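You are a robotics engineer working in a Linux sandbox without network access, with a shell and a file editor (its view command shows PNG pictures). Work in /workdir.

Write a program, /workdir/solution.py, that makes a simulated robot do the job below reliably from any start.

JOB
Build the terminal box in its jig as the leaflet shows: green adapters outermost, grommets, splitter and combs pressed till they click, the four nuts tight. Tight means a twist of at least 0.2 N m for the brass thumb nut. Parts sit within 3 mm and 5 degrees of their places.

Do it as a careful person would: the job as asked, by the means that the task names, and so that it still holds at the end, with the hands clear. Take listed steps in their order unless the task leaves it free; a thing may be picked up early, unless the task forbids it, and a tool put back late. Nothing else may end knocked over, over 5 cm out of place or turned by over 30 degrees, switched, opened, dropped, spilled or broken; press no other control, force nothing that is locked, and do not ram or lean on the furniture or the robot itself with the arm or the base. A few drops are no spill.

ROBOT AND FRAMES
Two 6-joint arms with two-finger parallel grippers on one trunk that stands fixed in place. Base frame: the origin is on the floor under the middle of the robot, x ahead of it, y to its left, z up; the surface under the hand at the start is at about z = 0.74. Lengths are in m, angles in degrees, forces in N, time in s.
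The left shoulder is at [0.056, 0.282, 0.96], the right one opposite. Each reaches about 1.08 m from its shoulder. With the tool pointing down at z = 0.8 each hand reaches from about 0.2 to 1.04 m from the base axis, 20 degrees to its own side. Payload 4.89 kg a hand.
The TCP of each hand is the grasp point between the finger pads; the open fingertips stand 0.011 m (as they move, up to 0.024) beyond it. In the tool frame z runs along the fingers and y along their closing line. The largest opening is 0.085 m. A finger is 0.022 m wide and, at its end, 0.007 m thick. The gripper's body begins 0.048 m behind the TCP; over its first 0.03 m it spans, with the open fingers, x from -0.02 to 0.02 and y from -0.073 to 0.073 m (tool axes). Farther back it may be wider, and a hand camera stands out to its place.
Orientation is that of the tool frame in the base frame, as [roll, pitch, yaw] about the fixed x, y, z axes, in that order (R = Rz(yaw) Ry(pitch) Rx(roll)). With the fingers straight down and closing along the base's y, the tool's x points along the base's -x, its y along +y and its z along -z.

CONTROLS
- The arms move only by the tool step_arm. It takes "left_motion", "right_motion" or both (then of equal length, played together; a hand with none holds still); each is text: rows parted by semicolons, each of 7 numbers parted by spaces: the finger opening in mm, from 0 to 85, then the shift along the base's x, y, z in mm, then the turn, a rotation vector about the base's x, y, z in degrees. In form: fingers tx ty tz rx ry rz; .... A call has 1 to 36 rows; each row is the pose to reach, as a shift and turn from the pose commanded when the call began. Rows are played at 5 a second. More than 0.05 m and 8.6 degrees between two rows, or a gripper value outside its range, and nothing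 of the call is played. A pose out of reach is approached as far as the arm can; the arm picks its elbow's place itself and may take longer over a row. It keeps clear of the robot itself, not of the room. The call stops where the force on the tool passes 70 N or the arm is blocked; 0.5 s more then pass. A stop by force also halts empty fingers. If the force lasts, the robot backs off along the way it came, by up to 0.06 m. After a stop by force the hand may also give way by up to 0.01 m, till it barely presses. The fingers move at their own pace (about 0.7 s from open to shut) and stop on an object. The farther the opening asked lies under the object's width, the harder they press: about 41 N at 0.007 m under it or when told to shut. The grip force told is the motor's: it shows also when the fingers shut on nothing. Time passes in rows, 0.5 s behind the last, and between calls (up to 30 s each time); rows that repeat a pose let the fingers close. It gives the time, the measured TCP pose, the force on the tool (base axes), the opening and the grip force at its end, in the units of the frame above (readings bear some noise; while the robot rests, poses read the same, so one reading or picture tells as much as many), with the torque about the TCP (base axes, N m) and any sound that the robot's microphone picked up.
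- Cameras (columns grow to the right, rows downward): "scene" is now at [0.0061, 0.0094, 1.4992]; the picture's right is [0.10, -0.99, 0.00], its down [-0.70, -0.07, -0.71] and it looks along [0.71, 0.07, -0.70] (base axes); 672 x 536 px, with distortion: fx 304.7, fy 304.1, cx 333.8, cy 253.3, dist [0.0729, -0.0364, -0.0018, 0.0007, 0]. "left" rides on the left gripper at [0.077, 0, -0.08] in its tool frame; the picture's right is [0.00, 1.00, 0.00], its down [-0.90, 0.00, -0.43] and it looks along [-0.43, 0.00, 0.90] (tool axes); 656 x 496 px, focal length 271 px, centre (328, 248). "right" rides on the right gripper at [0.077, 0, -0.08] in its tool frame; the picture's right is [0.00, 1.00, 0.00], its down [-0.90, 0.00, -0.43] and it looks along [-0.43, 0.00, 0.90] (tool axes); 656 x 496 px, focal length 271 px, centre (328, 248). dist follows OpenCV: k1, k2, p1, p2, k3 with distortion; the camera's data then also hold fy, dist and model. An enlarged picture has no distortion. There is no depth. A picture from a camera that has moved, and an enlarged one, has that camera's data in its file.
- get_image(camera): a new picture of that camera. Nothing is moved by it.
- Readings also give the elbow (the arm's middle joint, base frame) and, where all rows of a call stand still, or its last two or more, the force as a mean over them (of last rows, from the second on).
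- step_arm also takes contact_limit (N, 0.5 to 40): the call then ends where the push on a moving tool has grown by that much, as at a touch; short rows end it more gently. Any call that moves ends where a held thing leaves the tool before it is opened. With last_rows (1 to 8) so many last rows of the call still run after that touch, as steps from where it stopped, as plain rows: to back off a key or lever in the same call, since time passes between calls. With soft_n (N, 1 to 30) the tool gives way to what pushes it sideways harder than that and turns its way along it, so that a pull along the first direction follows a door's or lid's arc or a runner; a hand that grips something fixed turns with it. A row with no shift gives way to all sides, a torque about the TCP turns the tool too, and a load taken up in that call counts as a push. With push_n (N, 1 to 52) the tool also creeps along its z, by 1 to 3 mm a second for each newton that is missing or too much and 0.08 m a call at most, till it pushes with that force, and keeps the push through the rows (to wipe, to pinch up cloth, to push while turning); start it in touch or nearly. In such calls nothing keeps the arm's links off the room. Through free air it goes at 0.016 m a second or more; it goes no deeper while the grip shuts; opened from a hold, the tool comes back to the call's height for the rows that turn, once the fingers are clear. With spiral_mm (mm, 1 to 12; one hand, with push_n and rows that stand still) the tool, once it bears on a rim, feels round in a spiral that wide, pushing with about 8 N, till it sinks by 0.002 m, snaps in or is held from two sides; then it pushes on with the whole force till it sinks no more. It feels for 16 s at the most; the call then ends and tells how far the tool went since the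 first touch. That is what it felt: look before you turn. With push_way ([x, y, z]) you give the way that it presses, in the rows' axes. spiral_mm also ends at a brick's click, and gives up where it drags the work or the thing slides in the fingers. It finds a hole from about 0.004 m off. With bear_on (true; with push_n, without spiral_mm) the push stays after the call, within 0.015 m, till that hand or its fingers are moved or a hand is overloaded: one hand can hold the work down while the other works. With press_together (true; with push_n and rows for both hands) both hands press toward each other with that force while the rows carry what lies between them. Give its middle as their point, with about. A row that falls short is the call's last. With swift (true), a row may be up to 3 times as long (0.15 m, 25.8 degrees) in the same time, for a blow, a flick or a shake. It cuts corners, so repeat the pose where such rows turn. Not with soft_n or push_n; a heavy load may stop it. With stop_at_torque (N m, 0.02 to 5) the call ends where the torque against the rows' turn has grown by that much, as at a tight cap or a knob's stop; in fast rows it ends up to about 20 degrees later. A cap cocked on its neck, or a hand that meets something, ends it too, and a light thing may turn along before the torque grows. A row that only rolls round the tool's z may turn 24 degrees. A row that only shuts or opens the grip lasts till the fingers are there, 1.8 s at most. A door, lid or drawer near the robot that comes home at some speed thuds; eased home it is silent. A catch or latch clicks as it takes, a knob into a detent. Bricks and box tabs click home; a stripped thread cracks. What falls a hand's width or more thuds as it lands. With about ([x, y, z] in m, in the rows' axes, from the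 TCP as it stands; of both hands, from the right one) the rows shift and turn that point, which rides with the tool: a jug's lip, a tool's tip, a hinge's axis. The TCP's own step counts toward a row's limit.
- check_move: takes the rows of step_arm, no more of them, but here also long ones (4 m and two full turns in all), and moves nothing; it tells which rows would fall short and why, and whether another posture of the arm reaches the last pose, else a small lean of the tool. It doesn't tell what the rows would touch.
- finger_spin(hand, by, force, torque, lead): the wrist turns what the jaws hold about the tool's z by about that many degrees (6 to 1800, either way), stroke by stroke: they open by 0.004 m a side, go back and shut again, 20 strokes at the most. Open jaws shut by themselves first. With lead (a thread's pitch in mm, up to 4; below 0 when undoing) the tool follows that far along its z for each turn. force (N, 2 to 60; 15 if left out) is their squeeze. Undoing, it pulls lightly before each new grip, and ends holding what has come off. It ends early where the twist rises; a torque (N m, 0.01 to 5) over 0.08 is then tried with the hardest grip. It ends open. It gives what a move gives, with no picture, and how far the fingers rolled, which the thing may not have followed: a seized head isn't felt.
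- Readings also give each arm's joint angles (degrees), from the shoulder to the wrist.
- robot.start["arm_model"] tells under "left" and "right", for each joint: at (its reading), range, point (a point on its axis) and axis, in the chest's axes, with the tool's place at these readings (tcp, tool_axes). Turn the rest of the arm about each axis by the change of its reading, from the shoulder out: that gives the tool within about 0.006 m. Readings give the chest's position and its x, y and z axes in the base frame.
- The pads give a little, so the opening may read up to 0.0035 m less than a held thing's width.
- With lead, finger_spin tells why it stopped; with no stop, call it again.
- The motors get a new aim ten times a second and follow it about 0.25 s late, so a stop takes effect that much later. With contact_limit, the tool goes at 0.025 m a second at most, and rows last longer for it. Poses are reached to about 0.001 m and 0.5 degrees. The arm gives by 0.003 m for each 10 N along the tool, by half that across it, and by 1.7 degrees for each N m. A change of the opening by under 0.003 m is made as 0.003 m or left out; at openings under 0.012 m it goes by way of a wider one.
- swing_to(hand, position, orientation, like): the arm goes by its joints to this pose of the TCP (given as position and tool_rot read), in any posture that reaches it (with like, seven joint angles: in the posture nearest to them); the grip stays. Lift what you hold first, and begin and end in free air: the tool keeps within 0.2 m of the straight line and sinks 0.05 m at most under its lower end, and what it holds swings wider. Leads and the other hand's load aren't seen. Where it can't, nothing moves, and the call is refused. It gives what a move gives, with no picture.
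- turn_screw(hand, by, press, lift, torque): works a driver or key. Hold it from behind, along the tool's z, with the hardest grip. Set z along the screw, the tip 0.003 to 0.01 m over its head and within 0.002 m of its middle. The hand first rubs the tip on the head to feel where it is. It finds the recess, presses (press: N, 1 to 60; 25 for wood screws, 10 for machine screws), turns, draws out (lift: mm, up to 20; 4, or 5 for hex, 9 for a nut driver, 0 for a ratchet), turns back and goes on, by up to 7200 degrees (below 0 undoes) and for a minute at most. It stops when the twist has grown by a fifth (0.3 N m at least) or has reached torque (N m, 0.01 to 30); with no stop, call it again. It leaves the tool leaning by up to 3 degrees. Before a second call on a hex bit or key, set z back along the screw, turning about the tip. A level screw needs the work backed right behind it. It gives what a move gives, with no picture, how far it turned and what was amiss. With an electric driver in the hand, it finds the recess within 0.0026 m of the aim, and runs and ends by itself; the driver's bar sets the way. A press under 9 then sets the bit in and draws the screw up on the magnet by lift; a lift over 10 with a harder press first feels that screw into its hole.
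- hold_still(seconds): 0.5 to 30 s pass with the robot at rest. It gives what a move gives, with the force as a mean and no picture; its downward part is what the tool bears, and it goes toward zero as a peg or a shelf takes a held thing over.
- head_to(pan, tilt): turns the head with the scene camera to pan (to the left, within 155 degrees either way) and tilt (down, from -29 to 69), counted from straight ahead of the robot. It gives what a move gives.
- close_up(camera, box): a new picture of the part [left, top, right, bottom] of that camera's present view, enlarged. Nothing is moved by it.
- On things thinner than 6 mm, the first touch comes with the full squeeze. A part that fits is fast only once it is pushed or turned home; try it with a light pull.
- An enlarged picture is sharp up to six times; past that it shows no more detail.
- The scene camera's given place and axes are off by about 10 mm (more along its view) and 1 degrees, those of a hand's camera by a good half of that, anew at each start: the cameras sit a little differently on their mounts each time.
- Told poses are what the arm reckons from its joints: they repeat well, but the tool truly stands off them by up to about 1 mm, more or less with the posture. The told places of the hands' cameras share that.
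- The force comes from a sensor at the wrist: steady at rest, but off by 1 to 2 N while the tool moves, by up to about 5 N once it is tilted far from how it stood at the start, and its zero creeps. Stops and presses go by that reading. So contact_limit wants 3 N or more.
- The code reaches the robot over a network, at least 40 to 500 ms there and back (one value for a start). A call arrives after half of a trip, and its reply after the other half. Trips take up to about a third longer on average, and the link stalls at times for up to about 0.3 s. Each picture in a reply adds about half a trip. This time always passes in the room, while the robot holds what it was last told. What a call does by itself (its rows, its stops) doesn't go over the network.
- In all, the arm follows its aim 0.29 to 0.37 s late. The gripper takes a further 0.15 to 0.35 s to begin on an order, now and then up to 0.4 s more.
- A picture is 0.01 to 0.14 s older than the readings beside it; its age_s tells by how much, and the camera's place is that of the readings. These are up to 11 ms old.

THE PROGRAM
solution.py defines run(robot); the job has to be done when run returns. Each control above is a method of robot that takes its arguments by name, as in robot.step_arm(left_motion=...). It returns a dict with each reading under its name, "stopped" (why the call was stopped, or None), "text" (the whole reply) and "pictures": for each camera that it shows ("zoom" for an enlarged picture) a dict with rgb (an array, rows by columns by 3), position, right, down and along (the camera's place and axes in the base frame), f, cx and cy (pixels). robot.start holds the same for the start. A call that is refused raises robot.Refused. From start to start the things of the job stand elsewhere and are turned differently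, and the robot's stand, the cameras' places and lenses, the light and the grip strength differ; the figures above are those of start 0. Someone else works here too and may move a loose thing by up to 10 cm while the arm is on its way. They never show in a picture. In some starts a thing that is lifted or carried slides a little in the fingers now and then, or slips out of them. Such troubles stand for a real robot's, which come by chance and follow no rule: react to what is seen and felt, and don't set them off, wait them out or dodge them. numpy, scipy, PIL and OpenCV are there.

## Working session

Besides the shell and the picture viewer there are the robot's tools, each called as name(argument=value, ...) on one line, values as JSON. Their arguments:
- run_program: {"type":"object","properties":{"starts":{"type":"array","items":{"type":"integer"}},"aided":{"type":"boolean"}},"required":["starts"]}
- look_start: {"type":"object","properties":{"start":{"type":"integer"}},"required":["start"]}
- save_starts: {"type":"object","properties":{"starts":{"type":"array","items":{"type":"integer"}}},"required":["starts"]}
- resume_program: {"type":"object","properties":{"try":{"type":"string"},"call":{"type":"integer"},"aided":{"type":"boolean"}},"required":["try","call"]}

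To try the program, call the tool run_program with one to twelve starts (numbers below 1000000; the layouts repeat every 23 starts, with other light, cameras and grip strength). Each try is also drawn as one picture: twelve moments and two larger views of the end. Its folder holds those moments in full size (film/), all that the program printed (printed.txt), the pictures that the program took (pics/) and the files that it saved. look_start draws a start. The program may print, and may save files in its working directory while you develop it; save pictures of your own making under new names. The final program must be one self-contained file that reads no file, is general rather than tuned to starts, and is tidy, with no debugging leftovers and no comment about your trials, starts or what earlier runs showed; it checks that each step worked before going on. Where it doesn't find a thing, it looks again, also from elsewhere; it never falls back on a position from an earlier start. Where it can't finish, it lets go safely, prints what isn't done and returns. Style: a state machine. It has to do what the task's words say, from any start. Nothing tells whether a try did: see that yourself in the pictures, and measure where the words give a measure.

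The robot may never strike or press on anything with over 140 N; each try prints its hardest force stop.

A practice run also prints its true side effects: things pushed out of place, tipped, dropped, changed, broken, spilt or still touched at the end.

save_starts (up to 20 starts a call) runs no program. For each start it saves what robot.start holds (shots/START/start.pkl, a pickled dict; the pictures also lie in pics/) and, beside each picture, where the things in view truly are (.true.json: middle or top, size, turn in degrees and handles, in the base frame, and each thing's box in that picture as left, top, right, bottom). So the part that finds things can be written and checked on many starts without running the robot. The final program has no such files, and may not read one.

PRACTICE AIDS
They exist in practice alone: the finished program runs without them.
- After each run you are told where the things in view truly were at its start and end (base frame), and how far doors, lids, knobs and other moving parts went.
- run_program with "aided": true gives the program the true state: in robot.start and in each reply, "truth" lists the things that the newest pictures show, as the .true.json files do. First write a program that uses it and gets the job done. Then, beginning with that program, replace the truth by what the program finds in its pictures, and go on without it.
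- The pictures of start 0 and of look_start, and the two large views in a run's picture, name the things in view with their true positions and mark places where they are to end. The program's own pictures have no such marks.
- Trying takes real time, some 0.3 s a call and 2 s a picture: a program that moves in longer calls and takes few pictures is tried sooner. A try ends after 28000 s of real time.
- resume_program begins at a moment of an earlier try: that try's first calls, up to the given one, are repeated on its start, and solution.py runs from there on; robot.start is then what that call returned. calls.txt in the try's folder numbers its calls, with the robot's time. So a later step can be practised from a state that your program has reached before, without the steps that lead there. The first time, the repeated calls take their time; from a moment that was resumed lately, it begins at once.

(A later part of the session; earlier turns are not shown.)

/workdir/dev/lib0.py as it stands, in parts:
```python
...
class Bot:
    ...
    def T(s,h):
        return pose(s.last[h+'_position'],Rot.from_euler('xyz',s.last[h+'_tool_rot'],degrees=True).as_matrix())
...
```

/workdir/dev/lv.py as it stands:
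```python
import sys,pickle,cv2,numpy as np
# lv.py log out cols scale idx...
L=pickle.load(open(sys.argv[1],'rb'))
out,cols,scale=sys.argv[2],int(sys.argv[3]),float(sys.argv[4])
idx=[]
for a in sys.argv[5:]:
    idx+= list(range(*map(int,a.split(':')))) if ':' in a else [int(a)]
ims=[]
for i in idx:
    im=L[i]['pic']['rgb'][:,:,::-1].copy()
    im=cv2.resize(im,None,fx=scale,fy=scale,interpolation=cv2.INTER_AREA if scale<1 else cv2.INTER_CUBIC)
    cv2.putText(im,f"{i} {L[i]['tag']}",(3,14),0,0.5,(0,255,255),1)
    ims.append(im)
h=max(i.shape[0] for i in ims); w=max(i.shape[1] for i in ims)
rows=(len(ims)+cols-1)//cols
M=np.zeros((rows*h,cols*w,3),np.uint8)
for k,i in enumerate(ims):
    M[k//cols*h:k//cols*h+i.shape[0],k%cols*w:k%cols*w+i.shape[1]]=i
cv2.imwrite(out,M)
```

run_program(starts=[0], aided=true)

```text
start 0: the program ran to its end; ended at 229 s after 150 calls; force stops 0; side effects: none; picture: runs/005_start0/film.png
truly, at the start (base frame, m): green duplex adapter middle [0.622, -0.053, 0.753], turned -102.0 degrees; blue duplex adapter middle [0.741, -0.071, 0.753], turned -1.0 degrees; blue duplex adapter middle [0.634, 0.019, 0.753], turned 71.0 degrees; green duplex adapter middle [0.766, -0.193, 0.753], turned 116.0 degrees; drying capsule middle [0.72, -0.117, 0.759], turned 113.0 degrees; white splice cassette middle [0.696, 0.504, 0.746], turned -89.0 degrees; yellow splice cassette middle [0.758, 0.355, 0.746], turned -88.0 degrees; cassette lid middle [0.958, 0.044, 0.744], turned -56.0 degrees; rim gasket middle [0.967, -0.24, 0.744], turned -130.0 degrees; housing cover middle [0.91, 0.355, 0.753], turned -93.0 degrees; cable grommet middle [0.959, 0.19, 0.749], turned -77.0 degrees; cable grommet middle [0.865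, 0.552, 0.749], turned -167.0 degrees; mini splitter middle [0.631, 0.101, 0.746], turned -160.0 degrees; splice comb middle [0.792, 0.58, 0.744], turned 161.0 degrees; splice comb middle [0.721, 0.603, 0.744], turned -157.0 degrees; brass thumb nut middle [0.666, 0.167, 0.747], turned -22.0 degrees
truly, at the end (base frame, m): green duplex adapter middle [0.622, -0.053, 0.753], turned -102.0 degrees; blue duplex adapter middle [0.741, -0.071, 0.753], turned -1.0 degrees; blue duplex adapter middle [0.634, 0.019, 0.753], turned 71.0 degrees; green duplex adapter middle [0.766, -0.193, 0.753], turned 116.0 degrees; drying capsule middle [0.72, -0.117, 0.759], turned 113.0 degrees; white splice cassette middle [0.644, 0.511, 0.746], turned -87.0 degrees; yellow splice cassette middle [0.758, 0.355, 0.746], turned -88.0 degrees; cassette lid middle [0.958, 0.044, 0.744], turned -56.0 degrees; rim gasket middle [0.967, -0.24, 0.744], turned -130.0 degrees; housing cover middle [0.91, 0.355, 0.753], turned -93.0 degrees; cable grommet middle [0.959, 0.19, 0.749], turned -77.0 degrees; cable grommet middle [0.865, 0.552, 0.749], turned -167.0 degrees; mini splitter middle [0.631, 0.101, 0.746], turned -160.0 degrees; splice comb middle [0.792, 0.58, 0.744], turned 161.0 degrees; splice comb middle [0.721, 0.603, 0.744], turned -157.0 degrees; brass thumb nut middle [0.666, 0.167, 0.747], turned -22.0 degrees
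refused capsule 0 -25 it found no way there; nothing moved
refused lid 34 -25 it found no way there; nothing moved
refused gasket -40 -25 it found no way there; nothing moved
```

```bash
cd /workdir; python3 -c "
import pickle
L=pickle.load(open('runs/005_start0/log.pkl','rb'))
print([(i,l['tag']) for i,l in enumerate(L)])"; python3 dev/lv.py runs/005_start0/log.pkl v/a.png 4 0.65 0:4 4 5 7 8 11:15 15:19;  python3 dev/lv.py runs/005_start0/log.pkl v/b.png 4 0.65 22:38
```

```text
[(0, 'adapter'), (1, 'adapter'), (2, 'adapter'), (3, 'adapter'), (4, 'capsule'), (5, 'capsule'), (6, 'capsule'), (7, 'white'), (8, 'white'), (9, 'white'), (10, 'white'), (11, 'yellow'), (12, 'yellow'), (13, 'yellow'), (14, 'yellow'), (15, 'lid'), (16, 'lid'), (17, 'lid'), (18, 'cover'), (19, 'cover'), (20, 'cover'), (21, 'cover'), (22, 'grommet'), (23, 'grommet'), (24, 'grommet'), (25, 'grommet'), (26, 'splitter'), (27, 'splitter'), (28, 'splitter'), (29, 'splitter'), (30, 'comb'), (31, 'comb'), (32, 'comb'), (33, 'comb'), (34, 'nut'), (35, 'nut'), (36, 'nut'), (37, 'nut'), (38, 'gasket'), (39, 'gasket'), (40, 'gasket'), (41, 'grip85'), (42, 'own85'), (43, 'own85'), (44, 'grip58'), (45, 'own58'), (46, 'own58'), (47, 'grip30'), (48, 'own30'), (49, 'own30'), (50, 'grip0'), (51, 'own0'), (52, 'own0'), (53, 'side'), (54, 'side')]
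```

View /workdir/v/a.png

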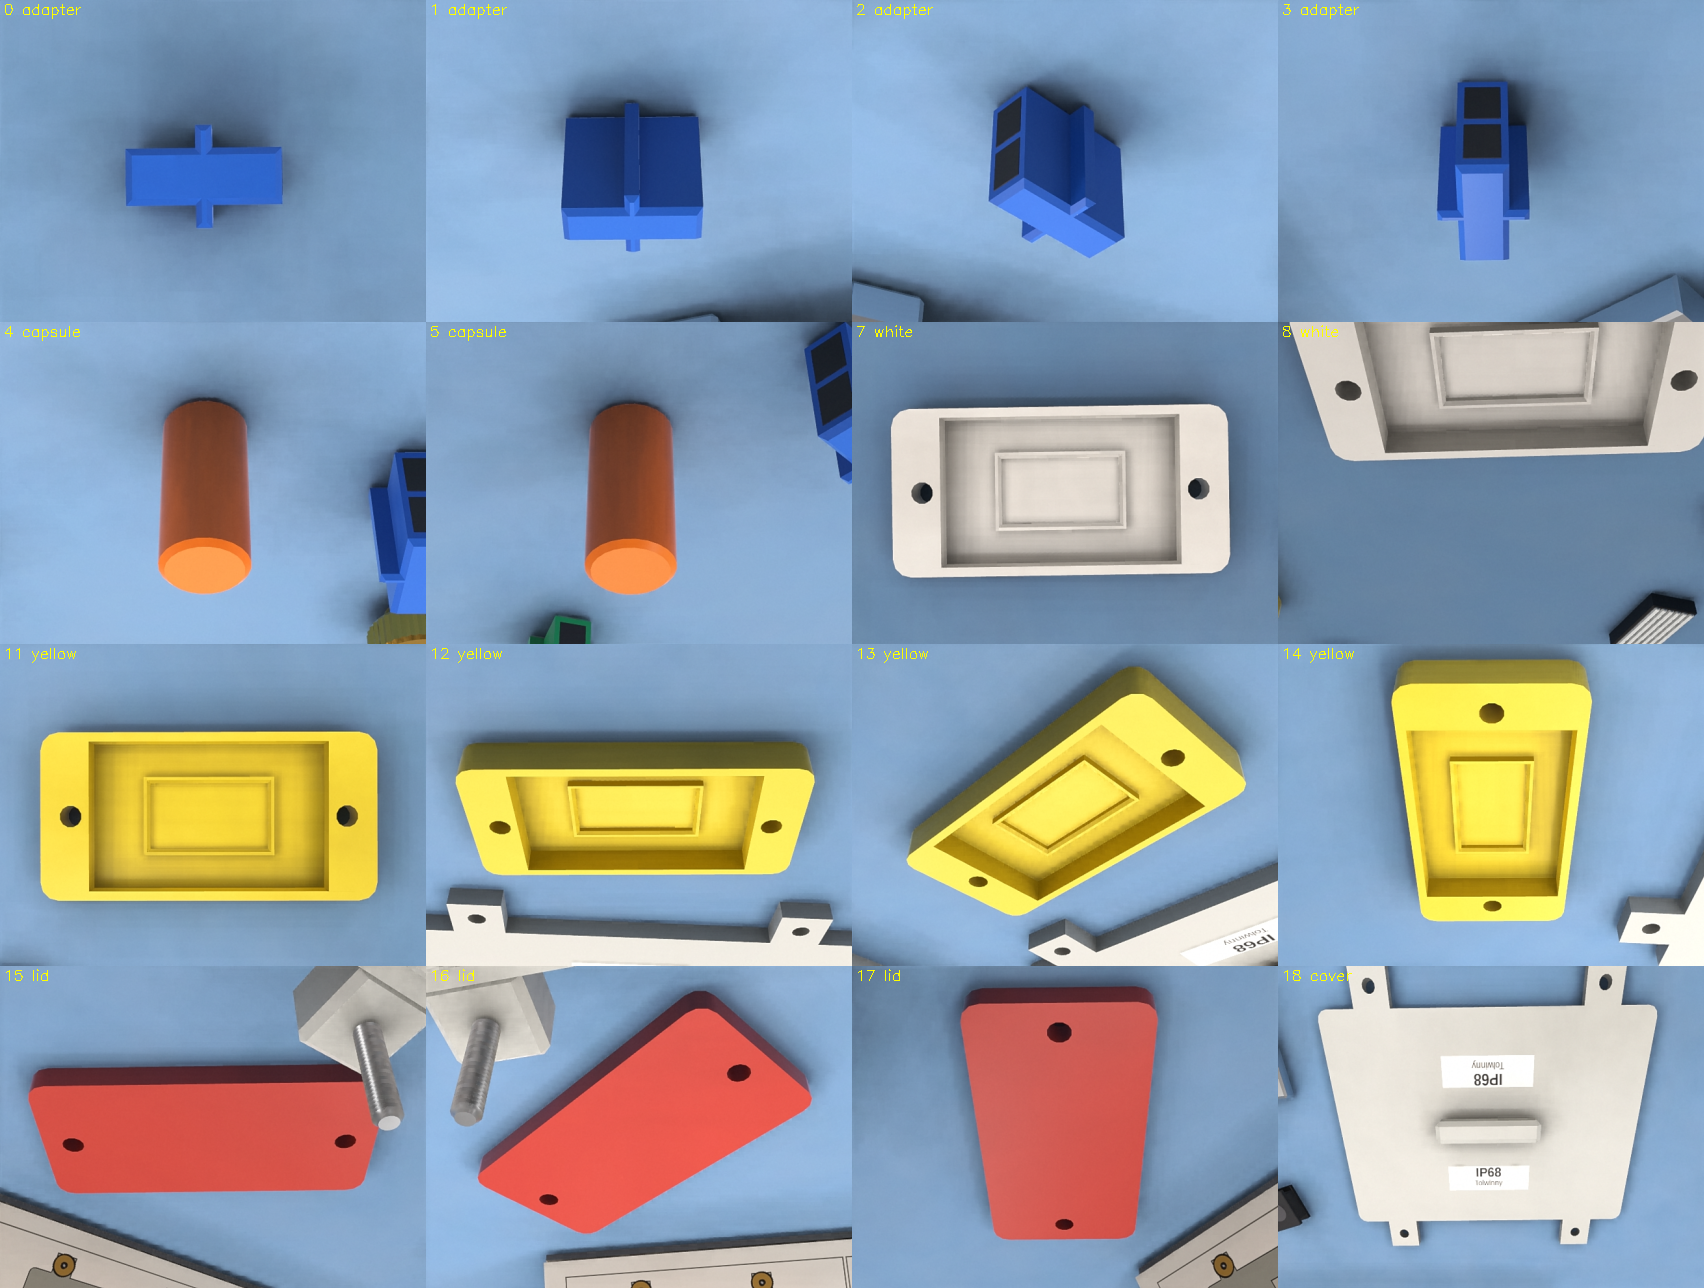

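View /workdir/v/b.png

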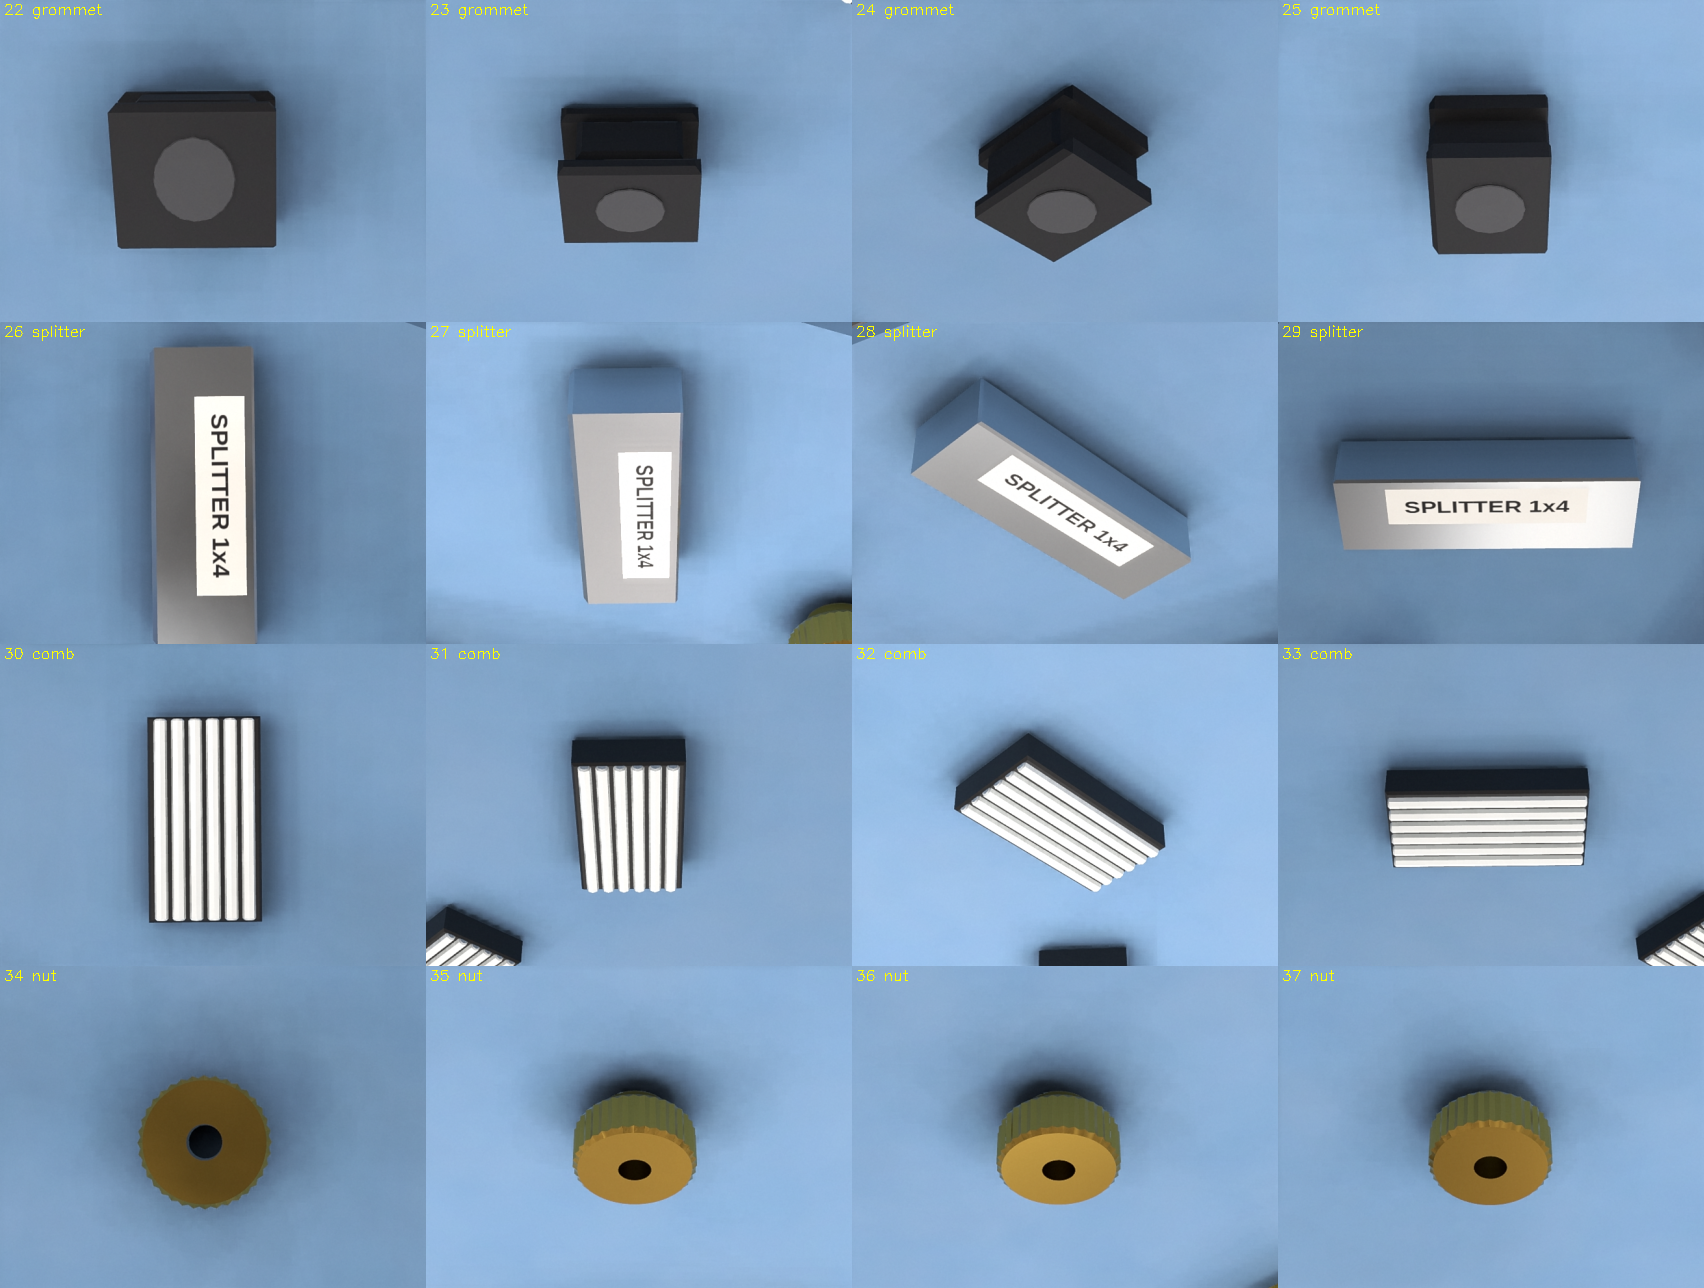

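```bash
cd /workdir; python3 dev/lv.py runs/005_start0/log.pkl v/a.png 4 0.7 38 39 40 53 41 44 47 50 43 46 49 52; python3 - <<'EOF'
import pickle,cv2,numpy as np
L=pickle.load(open('runs/005_start0/log.pkl','rb'))
ims=[(255*(L[i]['pic']['rgb'][110:410,160:480,::-1]/255.)**0.45).astype(np.uint8) for i in (22,23,24,25)]
cv2.imwrite('v/b.png',cv2.resize(np.hstack(ims),None,fx=1.3,fy=1.3,interpolation=cv2.INTER_CUBIC))
EOF
```

```text
(no output)
```

View /workdir/v/a.png

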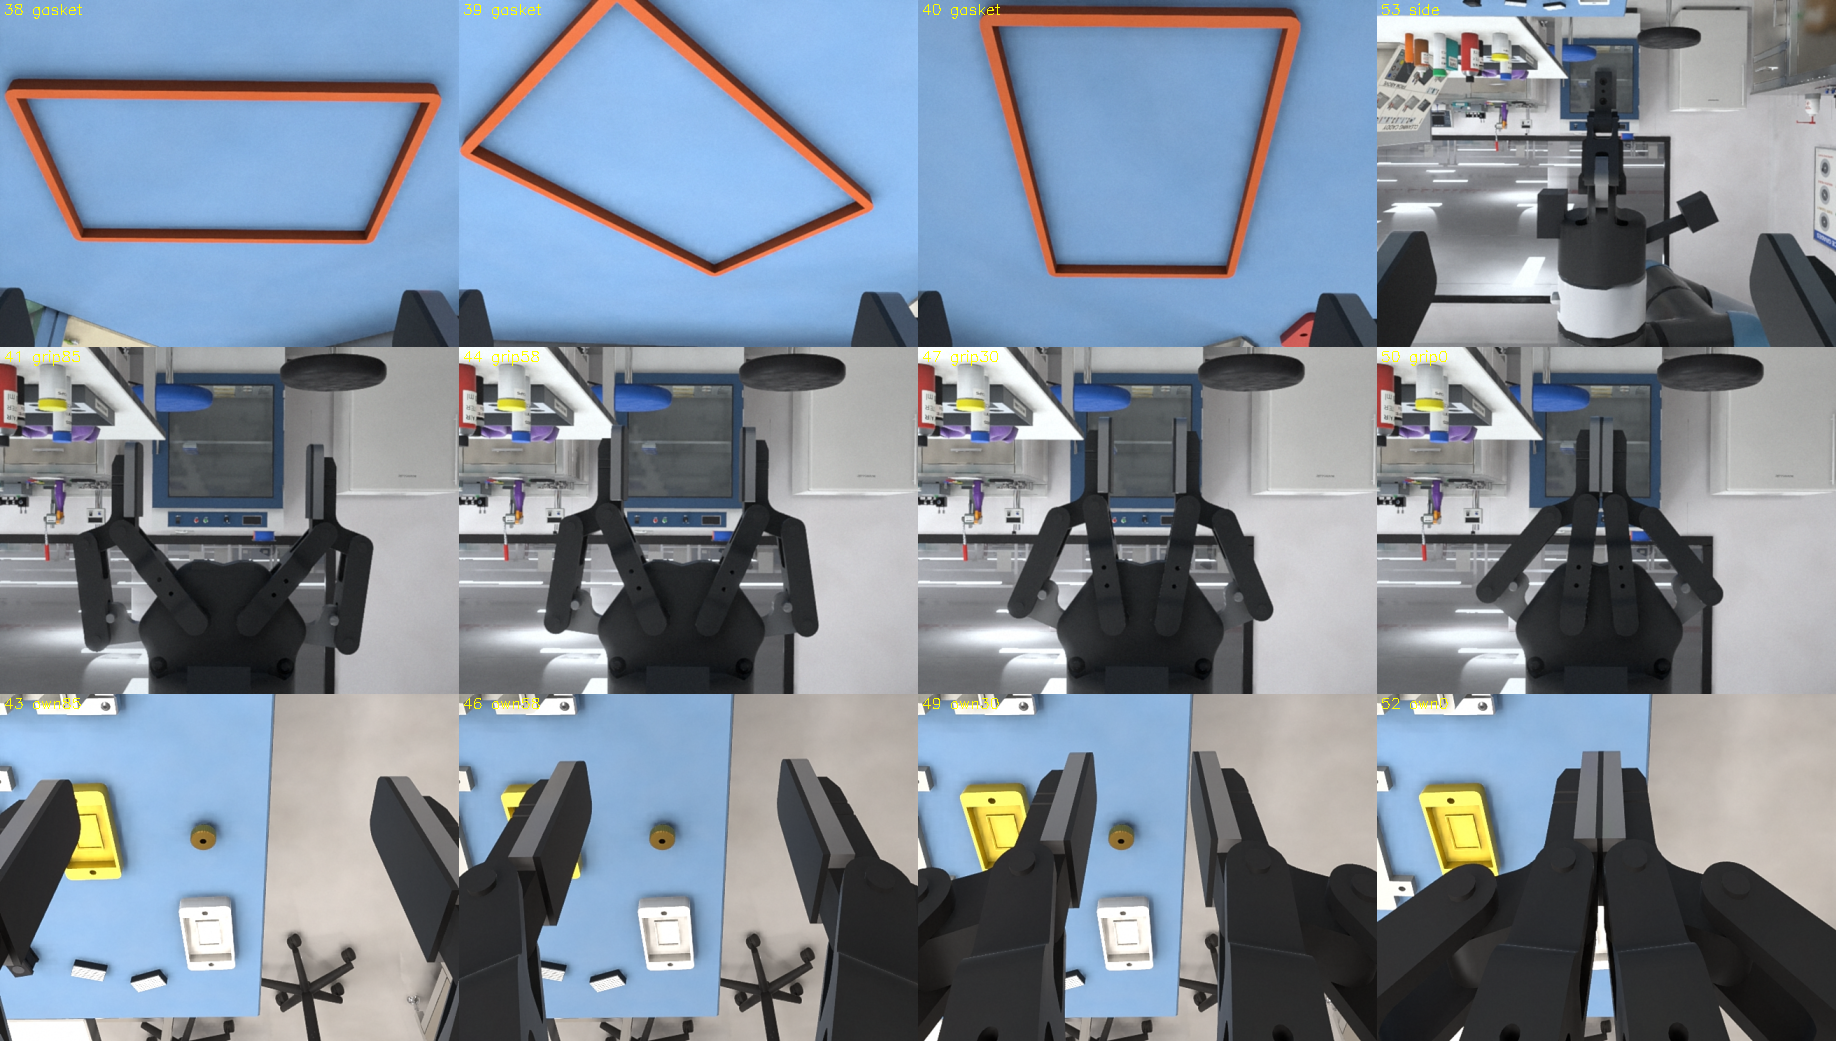

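View /workdir/v/b.png

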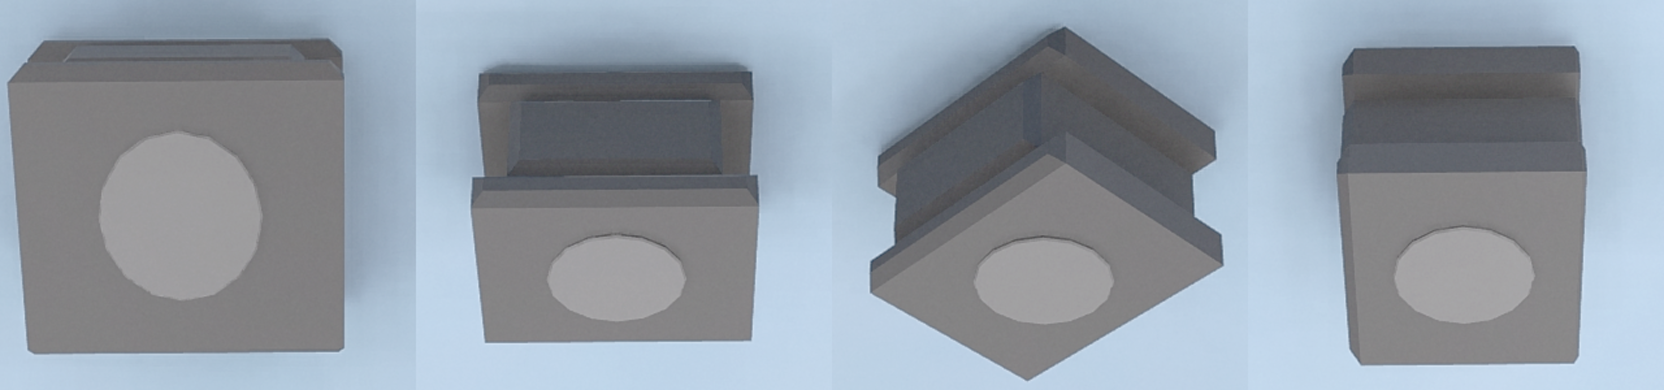

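```bash
cd /workdir; cat > dev/ba.py <<'EOF'
import pickle,cv2,numpy as np,sys
from scipy.spatial.transform import Rotation as Rot
from scipy.optimize import least_squares
L=pickle.load(open('runs/004_start0/log.pkl','rb'))
def camT(p):
    R=np.c_[p['right'],p['down'],p['along']]; u,s,vt=np.linalg.svd(R); T=np.eye(4); T[:3,:3]=u@vt; T[:3,3]=p['position']; return T
for l in L[::5]+L[1:3]:
    M=np.linalg.inv(l['tool'])@camT(l['pic']); print(M[:3,3].round(4),Rot.from_matrix(M[:3,:3]).as_euler('zyx',degrees=True).round(2),l['pic']['f'],l['pic']['cx'],l['pic']['cy'],l['pic']['rgb'].shape, l['pic']['position'],l['pic']['age_s'])
L2=pickle.load(open('runs/005_start0/log.pkl','rb'))
Ms=np.array([np.linalg.inv(l['tool'])@camT(l['pic']) for l in L+L2])
print(Ms.mean(0).round(5),Ms.std(0).round(5))
EOF
python3 dev/ba.py; python3 - <<'EOF'
import json,glob
for i in range(20):
    d=json.load(open(f'/workdir/shots/{i}/pics/000_scene.true.json'))
    print(i,set(t['foot_top_z'][0] for t in d['things']),set((t['name'][:8],t['tilt'],tuple(t['size'])) for t in d['things']).__len__(),end='; ')
EOF
```

```text
[ 0.0762 -0.0003 -0.0794] [ 9.004e+01 -2.553e+01 -5.000e-02] 271.2 328.0 248.0 (496, 656, 3) [0.6843 0.1195 1.0128] 0.121
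[ 0.0762 -0.0002 -0.0795] [ 9.007e+01 -2.556e+01 -2.000e-02] 271.2 328.0 248.0 (496, 656, 3) [0.5922 0.1199 0.941 ] 0.114
[ 0.0764  0.0009 -0.0799] [ 9.010e+01 -2.551e+01  1.000e-02] 271.2 328.0 248.0 (496, 656, 3) [0.7427 0.2209 1.0135] 0.112
[ 0.0767 -0.0004 -0.0797] [ 9.009e+01 -2.555e+01  5.000e-02] 271.2 328.0 248.0 (496, 656, 3) [0.7419 0.0187 1.0132] 0.112
[ 0.0765  0.0006 -0.0795] [ 90.07 -25.47  -0.  ] 271.2 328.0 248.0 (496, 656, 3) [0.8007 0.2955 0.9752] 0.097
[ 0.0769 -0.0006 -0.0797] [ 9.007e+01 -2.547e+01  1.000e-02] 271.2 328.0 248.0 (496, 656, 3) [0.8007 0.0034 1.0139] 0.12
[ 0.0776  0.0009 -0.0798] [ 9.001e+01 -2.550e+01  4.000e-02] 271.2 328.0 248.0 (496, 656, 3) [0.8832 0.2025 1.0132] 0.125
[ 0.0777 -0.0002 -0.0798] [ 9.001e+01 -2.545e+01  7.000e-02] 271.2 328.0 248.0 (496, 656, 3) [0.9014 0.0615 1.0133] 0.114
[ 0.0762 -0.0003 -0.0794] [ 9.004e+01 -2.553e+01 -6.000e-02] 972.1 559.2 387.8 (496, 656, 3) [0.6843 0.1195 1.0128] 0.112
[ 0.0762 -0.0003 -0.0794] [ 9.004e+01 -2.553e+01 -5.000e-02] 972.1 96.8 391.4 (496, 656, 3) [0.6843 0.1195 1.0128] 0.121
[[-7.3000e-04 -9.0255e-01 -4.3058e-01  7.6680e-02]
 [ 1.0000e+00 -6.7000e-04 -2.8000e-04 -1.0000e-04]
 [-3.0000e-05 -4.3058e-01  9.0255e-01 -7.9720e-02]
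 [ 0.0000e+00  0.0000e+00  0.0000e+00  1.0000e+00]] [[0.00061 0.00025 0.00053 0.00051]
 [0.      0.00074 0.00062 0.00058]
 [0.00075 0.00053 0.00025 0.00029]
 [0.      0.      0.      0.     ]]
0 {0.74} 12; 1 {0.74} 12; 2 {0.74} 12; 3 {0.74} 12; 4 {0.74} 12; 5 {0.74} 12; 6 {0.74} 12; 7 {0.74} 12; 8 {0.74} 12; 9 {0.74} 12; 10 {0.74} 12; 11 {0.74} 12; 12 {0.74} 12; 13 {0.74} 12; 14 {0.74} 12; 15 {0.74} 12; 16 {0.74} 12; 17 {0.74} 12; 18 {0.74} 12; 19 {0.74} 12; 
```

```bash
cd /workdir; cat >> dev/ba.py <<'EOF'
np.set_printoptions(suppress=True,linewidth=200)
print('world diff')
for l in L[::5]+L2[::3]:
    T=l['tool']; print(l['tag'],l['hand'],T[:3,3],((l['pic']['position']-(T[:3,3]+T[:3,:3]@[0.077,0,-0.08]))*1000).round(2))
for i in range(8):
    d=pickle.load(open(f'shots/{i}/start.pkl','rb'))
    for h in('left','right'):
        R=Rot.from_euler('xyz',d[h+'_tool_rot'],degrees=True).as_matrix()
        print(i,h,((d['pictures'][h]['position']-(d[h+'_position']+R@[0.077,0,-0.08]))*1000).round(2),end=' ')
    print()
EOF
python3 dev/ba.py | sed -n '/world/,$p'
```

```text
world diff
H0_0 left [0.7606 0.1197 0.9335] [ 0.84 -0.33 -0.57]
H0_25 left [0.6949 0.12   0.9013] [ 0.96 -0.2  -0.08]
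H-60_0 left [0.7801 0.1543 0.9336] [ 1.1  -0.08 -0.1 ]
H60_0 left [0.7801 0.0854 0.9336] [ 0.48  0.04 -0.27]
H-90_15 left [0.8003 0.201  0.9182] [ 0.59 -0.58 -0.34]
H90_0 left [0.7998 0.0802 0.9341] [ 0.63  0.06 -0.33]
H-135_0 left [0.8275 0.1481 0.9337] [ 1.06 -0.24 -0.23]
H150_0 left [0.8339 0.1002 0.9336] [ 0.7  -0.13 -0.17]
adapter left [0.6661 0.0078 0.8498] [ 1.07 -0.03 -0.08]
adapter left [ 0.6153 -0.0351  0.8585] [ 0.7   0.21 -0.01]
capsule left [ 0.7205 -0.0601  0.8642] [ 0.49 -0.12 -0.24]
white left [0.6482 0.5504 0.8502] [ 0.94 -0.24 -0.04]
yellow left [0.6919 0.3533 0.8501] [ 0.82 -0.42 -0.26]
lid left [0.9028 0.0071 0.8499] [ 1.04 -0.08 -0.38]
cover left [0.9537 0.3506 0.9401] [ 0.9  -0.22 -0.19]
cover left [0.905  0.2551 0.9002] [ 0.53 -0.14  0.06]
grommet left [0.8087 0.5873 0.8501] [ 1.07 -0.11 -0.16]
splitter left [0.5687 0.0782 0.85  ] [ 1.07 -0.01  0.24]
comb left [0.752  0.6159 0.8501] [ 0.58  0.07 -0.25]
comb left [0.6987 0.6554 0.8501] [ 0.99 -0.1  -0.11]
nut left [0.5971 0.4035 0.8494] [ 0.84 -0.06  0.12]
gasket right [ 0.8548 -0.2495  0.8819] [ 0.87 -0.77 -0.58]
own85 left [0.62   0.1497 0.9501] [0.59 0.04 0.03]
own58 left [0.62   0.1497 0.9501] [0.59 0.04 0.03]
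own30 left [0.62   0.1497 0.9501] [0.59 0.04 0.03]
own0 left [0.62   0.1497 0.9501] [0.59 0.04 0.03]
side right [ 0.6195 -0.095   1.0154] [ 1.04 -0.39 -0.51]
0 left [ 0.84  0.   -0.27] 0 right [ 0.9 -0.6 -0.8] 
1 left [0.96 0.53 0.07] 1 right [ 1.3  0.4 -0.7] 
2 left [ 0.24 -0.4  -0.07] 2 right [-0.26 -0.77 -0.67] 
3 left [ 0.66  0.5  -0.43] 3 right [ 0.9  0.4 -0.7] 
4 left [ 0.8 -0.2 -0.4] 4 right [ 1.16 -0.4  -0.73] 
5 left [ 0.   -0.94 -0.2 ] 5 right [-1.3 -0.8 -1. ] 
6 left [-0.8  0.3  0. ] 6 right [ 0.54  0.7  -3.67] 
7 left [0.84 0.   0.13] 7 right [ 0.76 -0.2  -0.73] 
```

```bash
cd /workdir; cat > dev/ba2.py <<'EOF'
import pickle,cv2,numpy as np,sys
from scipy.spatial.transform import Rotation as Rot
from scipy.optimize import least_squares
np.set_printoptions(suppress=True,linewidth=200,precision=4)
L=pickle.load(open('runs/004_start0/log.pkl','rb'))
def camT(p):
    R=np.c_[p['right'],p['down'],p['along']]; u,s,vt=np.linalg.svd(R); T=np.eye(4); T[:3,:3]=u@vt; T[:3,3]=p['position']; return T
def X(v):
    T=np.eye(4); T[:3,:3]=Rot.from_rotvec(v[3:]).as_matrix(); T[:3,3]=v[:3]; return T
def ortho(l,T,z,x0,x1,y0,y1,res):
    p=l['pic']; K=np.array([[p['f'],0,p['cx']-0.5],[0,p['f'],p['cy']-0.5],[0,0,1]])
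    Ti=np.linalg.inv(T)
    A=np.array([[0,res,x0],[res,0,y0],[0,0,z],[0,0,1]])
    H=K@(Ti@A)[:3]
    return cv2.warpPerspective(p['rgb'],H,(int((y1-y0)/res),int((x1-x0)/res)),flags=cv2.INTER_LINEAR|cv2.WARP_INVERSE_MAP)
if __name__=='__main__':
  ims=[]
  for k in range(8):
    acc=None
    for l in L[k*5:k*5+5]:
        o=ortho(l,camT(l['pic']),0.80,0.68,0.92,-0.01,0.25,0.0006)
        acc=o if acc is None else np.where(o.sum(2,keepdims=True)>0,o,acc)
    ims.append(acc[:,:,::-1])
  cv2.imwrite('v/a.png',np.vstack([np.hstack(ims[:4]),np.hstack(ims[4:])]))
EOF
python3 dev/ba2.py
```

```text
(no output)
```

View /workdir/v/a.png

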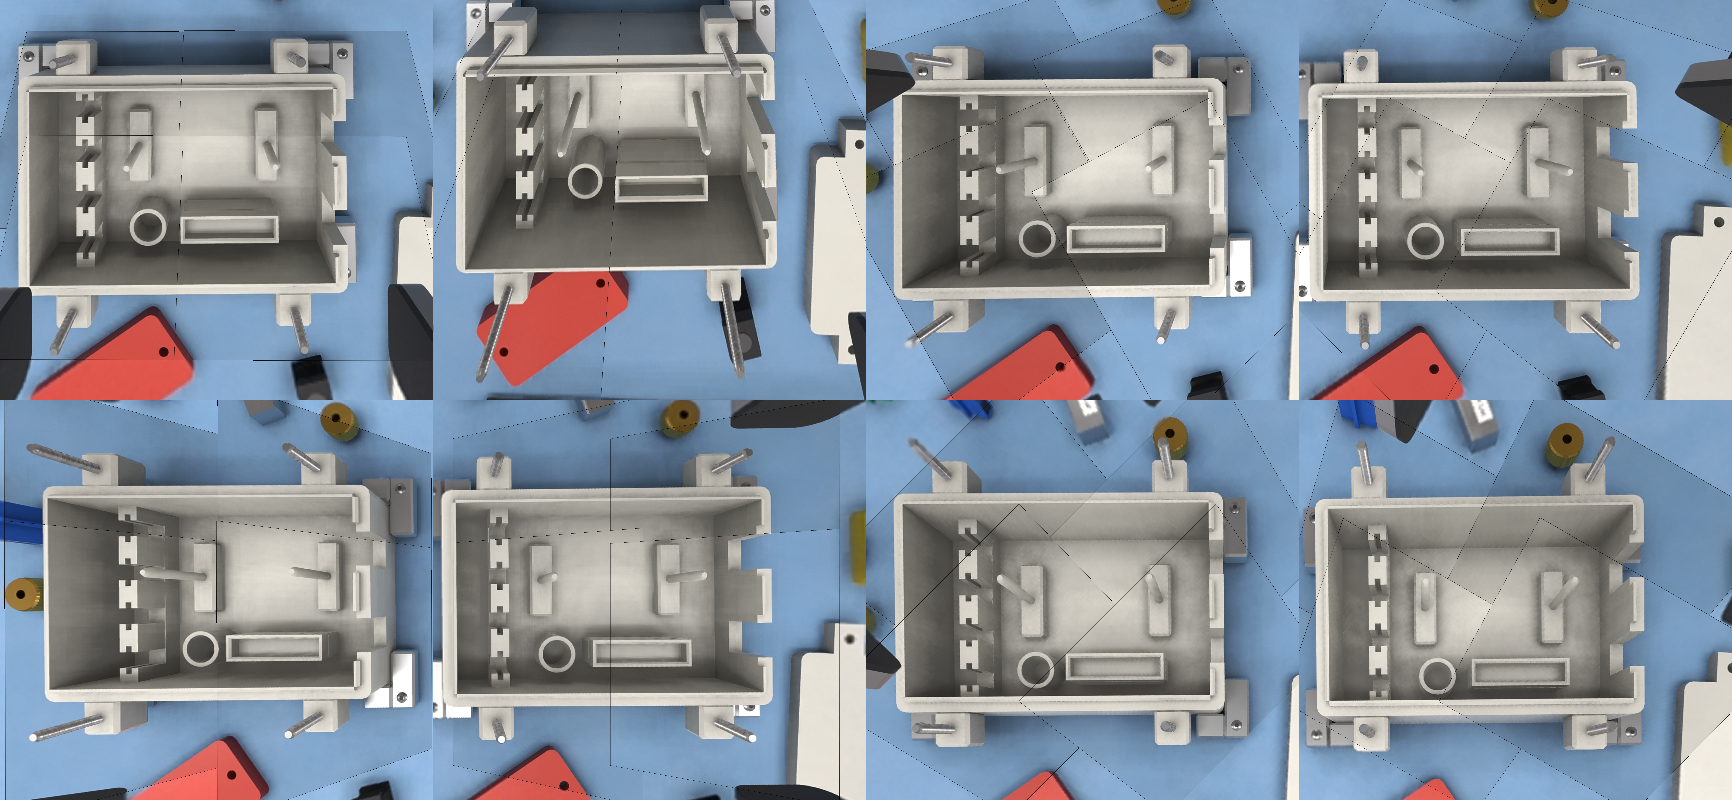

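```bash
cd /workdir; cat > dev/ba3.py <<'EOF'
import sys; sys.path.insert(0,'dev')
from ba2 import *
import itertools
sift=cv2.SIFT_create(contrastThreshold=0.02)
F=[]
for k,l in enumerate(L):
    p=l['pic']; g=cv2.cvtColor(p['rgb'],cv2.COLOR_RGB2GRAY)
    kp,de=sift.detectAndCompute(g,None)
    uv=np.array([q.pt for q in kp])-0.25+0.5
    F.append((np.c_[(uv[:,0]-p['cx'])/p['f'],(uv[:,1]-p['cy'])/p['f'],np.ones(len(uv))],de,p['f']))
bf=cv2.BFMatcher()
M=[]
for i,j in itertools.combinations(range(len(L)),2):
    if i//5==j//5: continue
    for a,b in bf.knnMatch(F[i][1],F[j][1],k=2):
        if a.distance<0.7*b.distance: M.append((i//5,j//5,*F[i][0][a.queryIdx],*F[j][0][a.trainIdx],1/np.hypot(1/F[i][2],1/F[j][2])))
M=np.array(M); print(len(M))
I=M[:,0].astype(int);J=M[:,1].astype(int)
N=np.eye(4); N[:3,:3]=np.array([[0,-0.90255,-0.43058],[1,0,0],[0,-0.43058,0.90255]]); N[:3,3]=[0.077,0,-0.08]
def res(x,base,sel,full=False):
    C=np.array([base[k]@(X(x[6+6*k:12+6*k]) if len(x)>6 else np.eye(4))@X(x[:6]) for k in range(8)])
    m=M[sel]; a=np.einsum('nij,nj->ni',C[I[sel],:3,:3],m[:,2:5]); b=np.einsum('nij,nj->ni',C[J[sel],:3,:3],m[:,5:8])
    a/=np.linalg.norm(a,axis=1)[:,None]; b/=np.linalg.norm(b,axis=1)[:,None]
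    t=C[J[sel],:3,3]-C[I[sel],:3,3]; t/=np.linalg.norm(t,axis=1)[:,None]
    n=np.cross(a,t); n/=np.linalg.norm(n,axis=1)[:,None]
    r=(n*b).sum(1)*m[:,8]
    if len(x)>6: r=np.r_[r,(x[6:].reshape(-1,6)/[.0005,.0005,.0005,.001,.001,.001]).ravel()*0.3]
    return r
for name,base in (('cam',[camT(l['pic']) for l in L[::5]]),('tool',[l['tool']@N for l in L[::5]])):
    x=np.zeros(6); sel=np.ones(len(M),bool)
    for thr in (20,8,3,1.5):
        sel=np.abs(res(x,base,np.ones(len(M),bool)))<thr
        x=least_squares(res,x,args=(base,sel),loss='cauchy',f_scale=thr/4,x_scale=1e-3).x
    print(name,sel.sum(),x[:3]*1000,np.degrees(x[3:]),np.median(np.abs(res(x,base,sel))))
    y=least_squares(res,np.r_[x,np.zeros(48)],args=(base,sel),loss='cauchy',f_scale=0.4,x_scale=1e-3).x
    print(y[:3]*1000,np.degrees(y[3:6]),np.median(np.abs(res(y,base,sel))));print(y[6:].reshape(-1,6)*[1000,1000,1000,57.3,57.3,57.3])
    if name=='cam': pickle.dump([base[k]@X(y[6+6*k:12+6*k])@X(y[:6]) for k in range(8)],open('dev/cams0.pkl','wb'))
EOF
python3 dev/ba3.py
```

```text
14526
cam 1885 [  3.7557  -0.7715 -25.2037] [ 0.5528 -0.4726  1.2254] 0.35730205431002404
[ 1.5847 -0.6619 86.7009] [ 0.5204 -0.2367  0.7857] 0.2692635935549039
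[[ 0.0219 -0.1476 -0.0538 -0.0009 -0.0058  0.0041]
 [ 0.1073 -0.044   0.0621  0.0678  0.0028  0.0613]
 [-0.3567  0.0733  0.1916 -0.0075  0.0275  0.013 ]
 [-0.0849  0.064  -0.0531  0.02    0.0059 -0.0154]
 [ 0.2083  0.051  -0.0805 -0.0003 -0.0355  0.0016]
 [ 0.0631  0.0339  0.0117 -0.0437 -0.032  -0.0211]
 [ 0.0309 -0.1701  0.131  -0.0424  0.0058  0.0168]
 [-0.0486  0.1288 -0.2091  0.0182  0.0263 -0.0963]]
tool 1896 [2.5521 0.1779 6.61  ] [ 0.5566 -0.2821  0.8921] 0.3620709724718927
[  1.3467  -0.2423 101.0101] [ 0.5453 -0.1919  0.7596] 0.27046226485538133
[[-0.1192 -0.1717  0.101   0.0072  0.0206 -0.0007]
 [ 0.0719 -0.1263  0.0174  0.009   0.0033  0.0489]
 [-0.064   0.2257 -0.027  -0.0013  0.0003  0.0172]
 [ 0.0851  0.0138 -0.1372 -0.0034 -0.0064  0.0129]
 [ 0.071   0.0203  0.2806 -0.0062 -0.0406 -0.007 ]
 [ 0.083   0.0401  0.0843 -0.0143 -0.0293  0.01  ]
 [ 0.0957 -0.2862  0.0239 -0.033   0.0125 -0.0396]
 [-0.2536  0.2996 -0.4245  0.1039  0.0342 -0.1205]]
```

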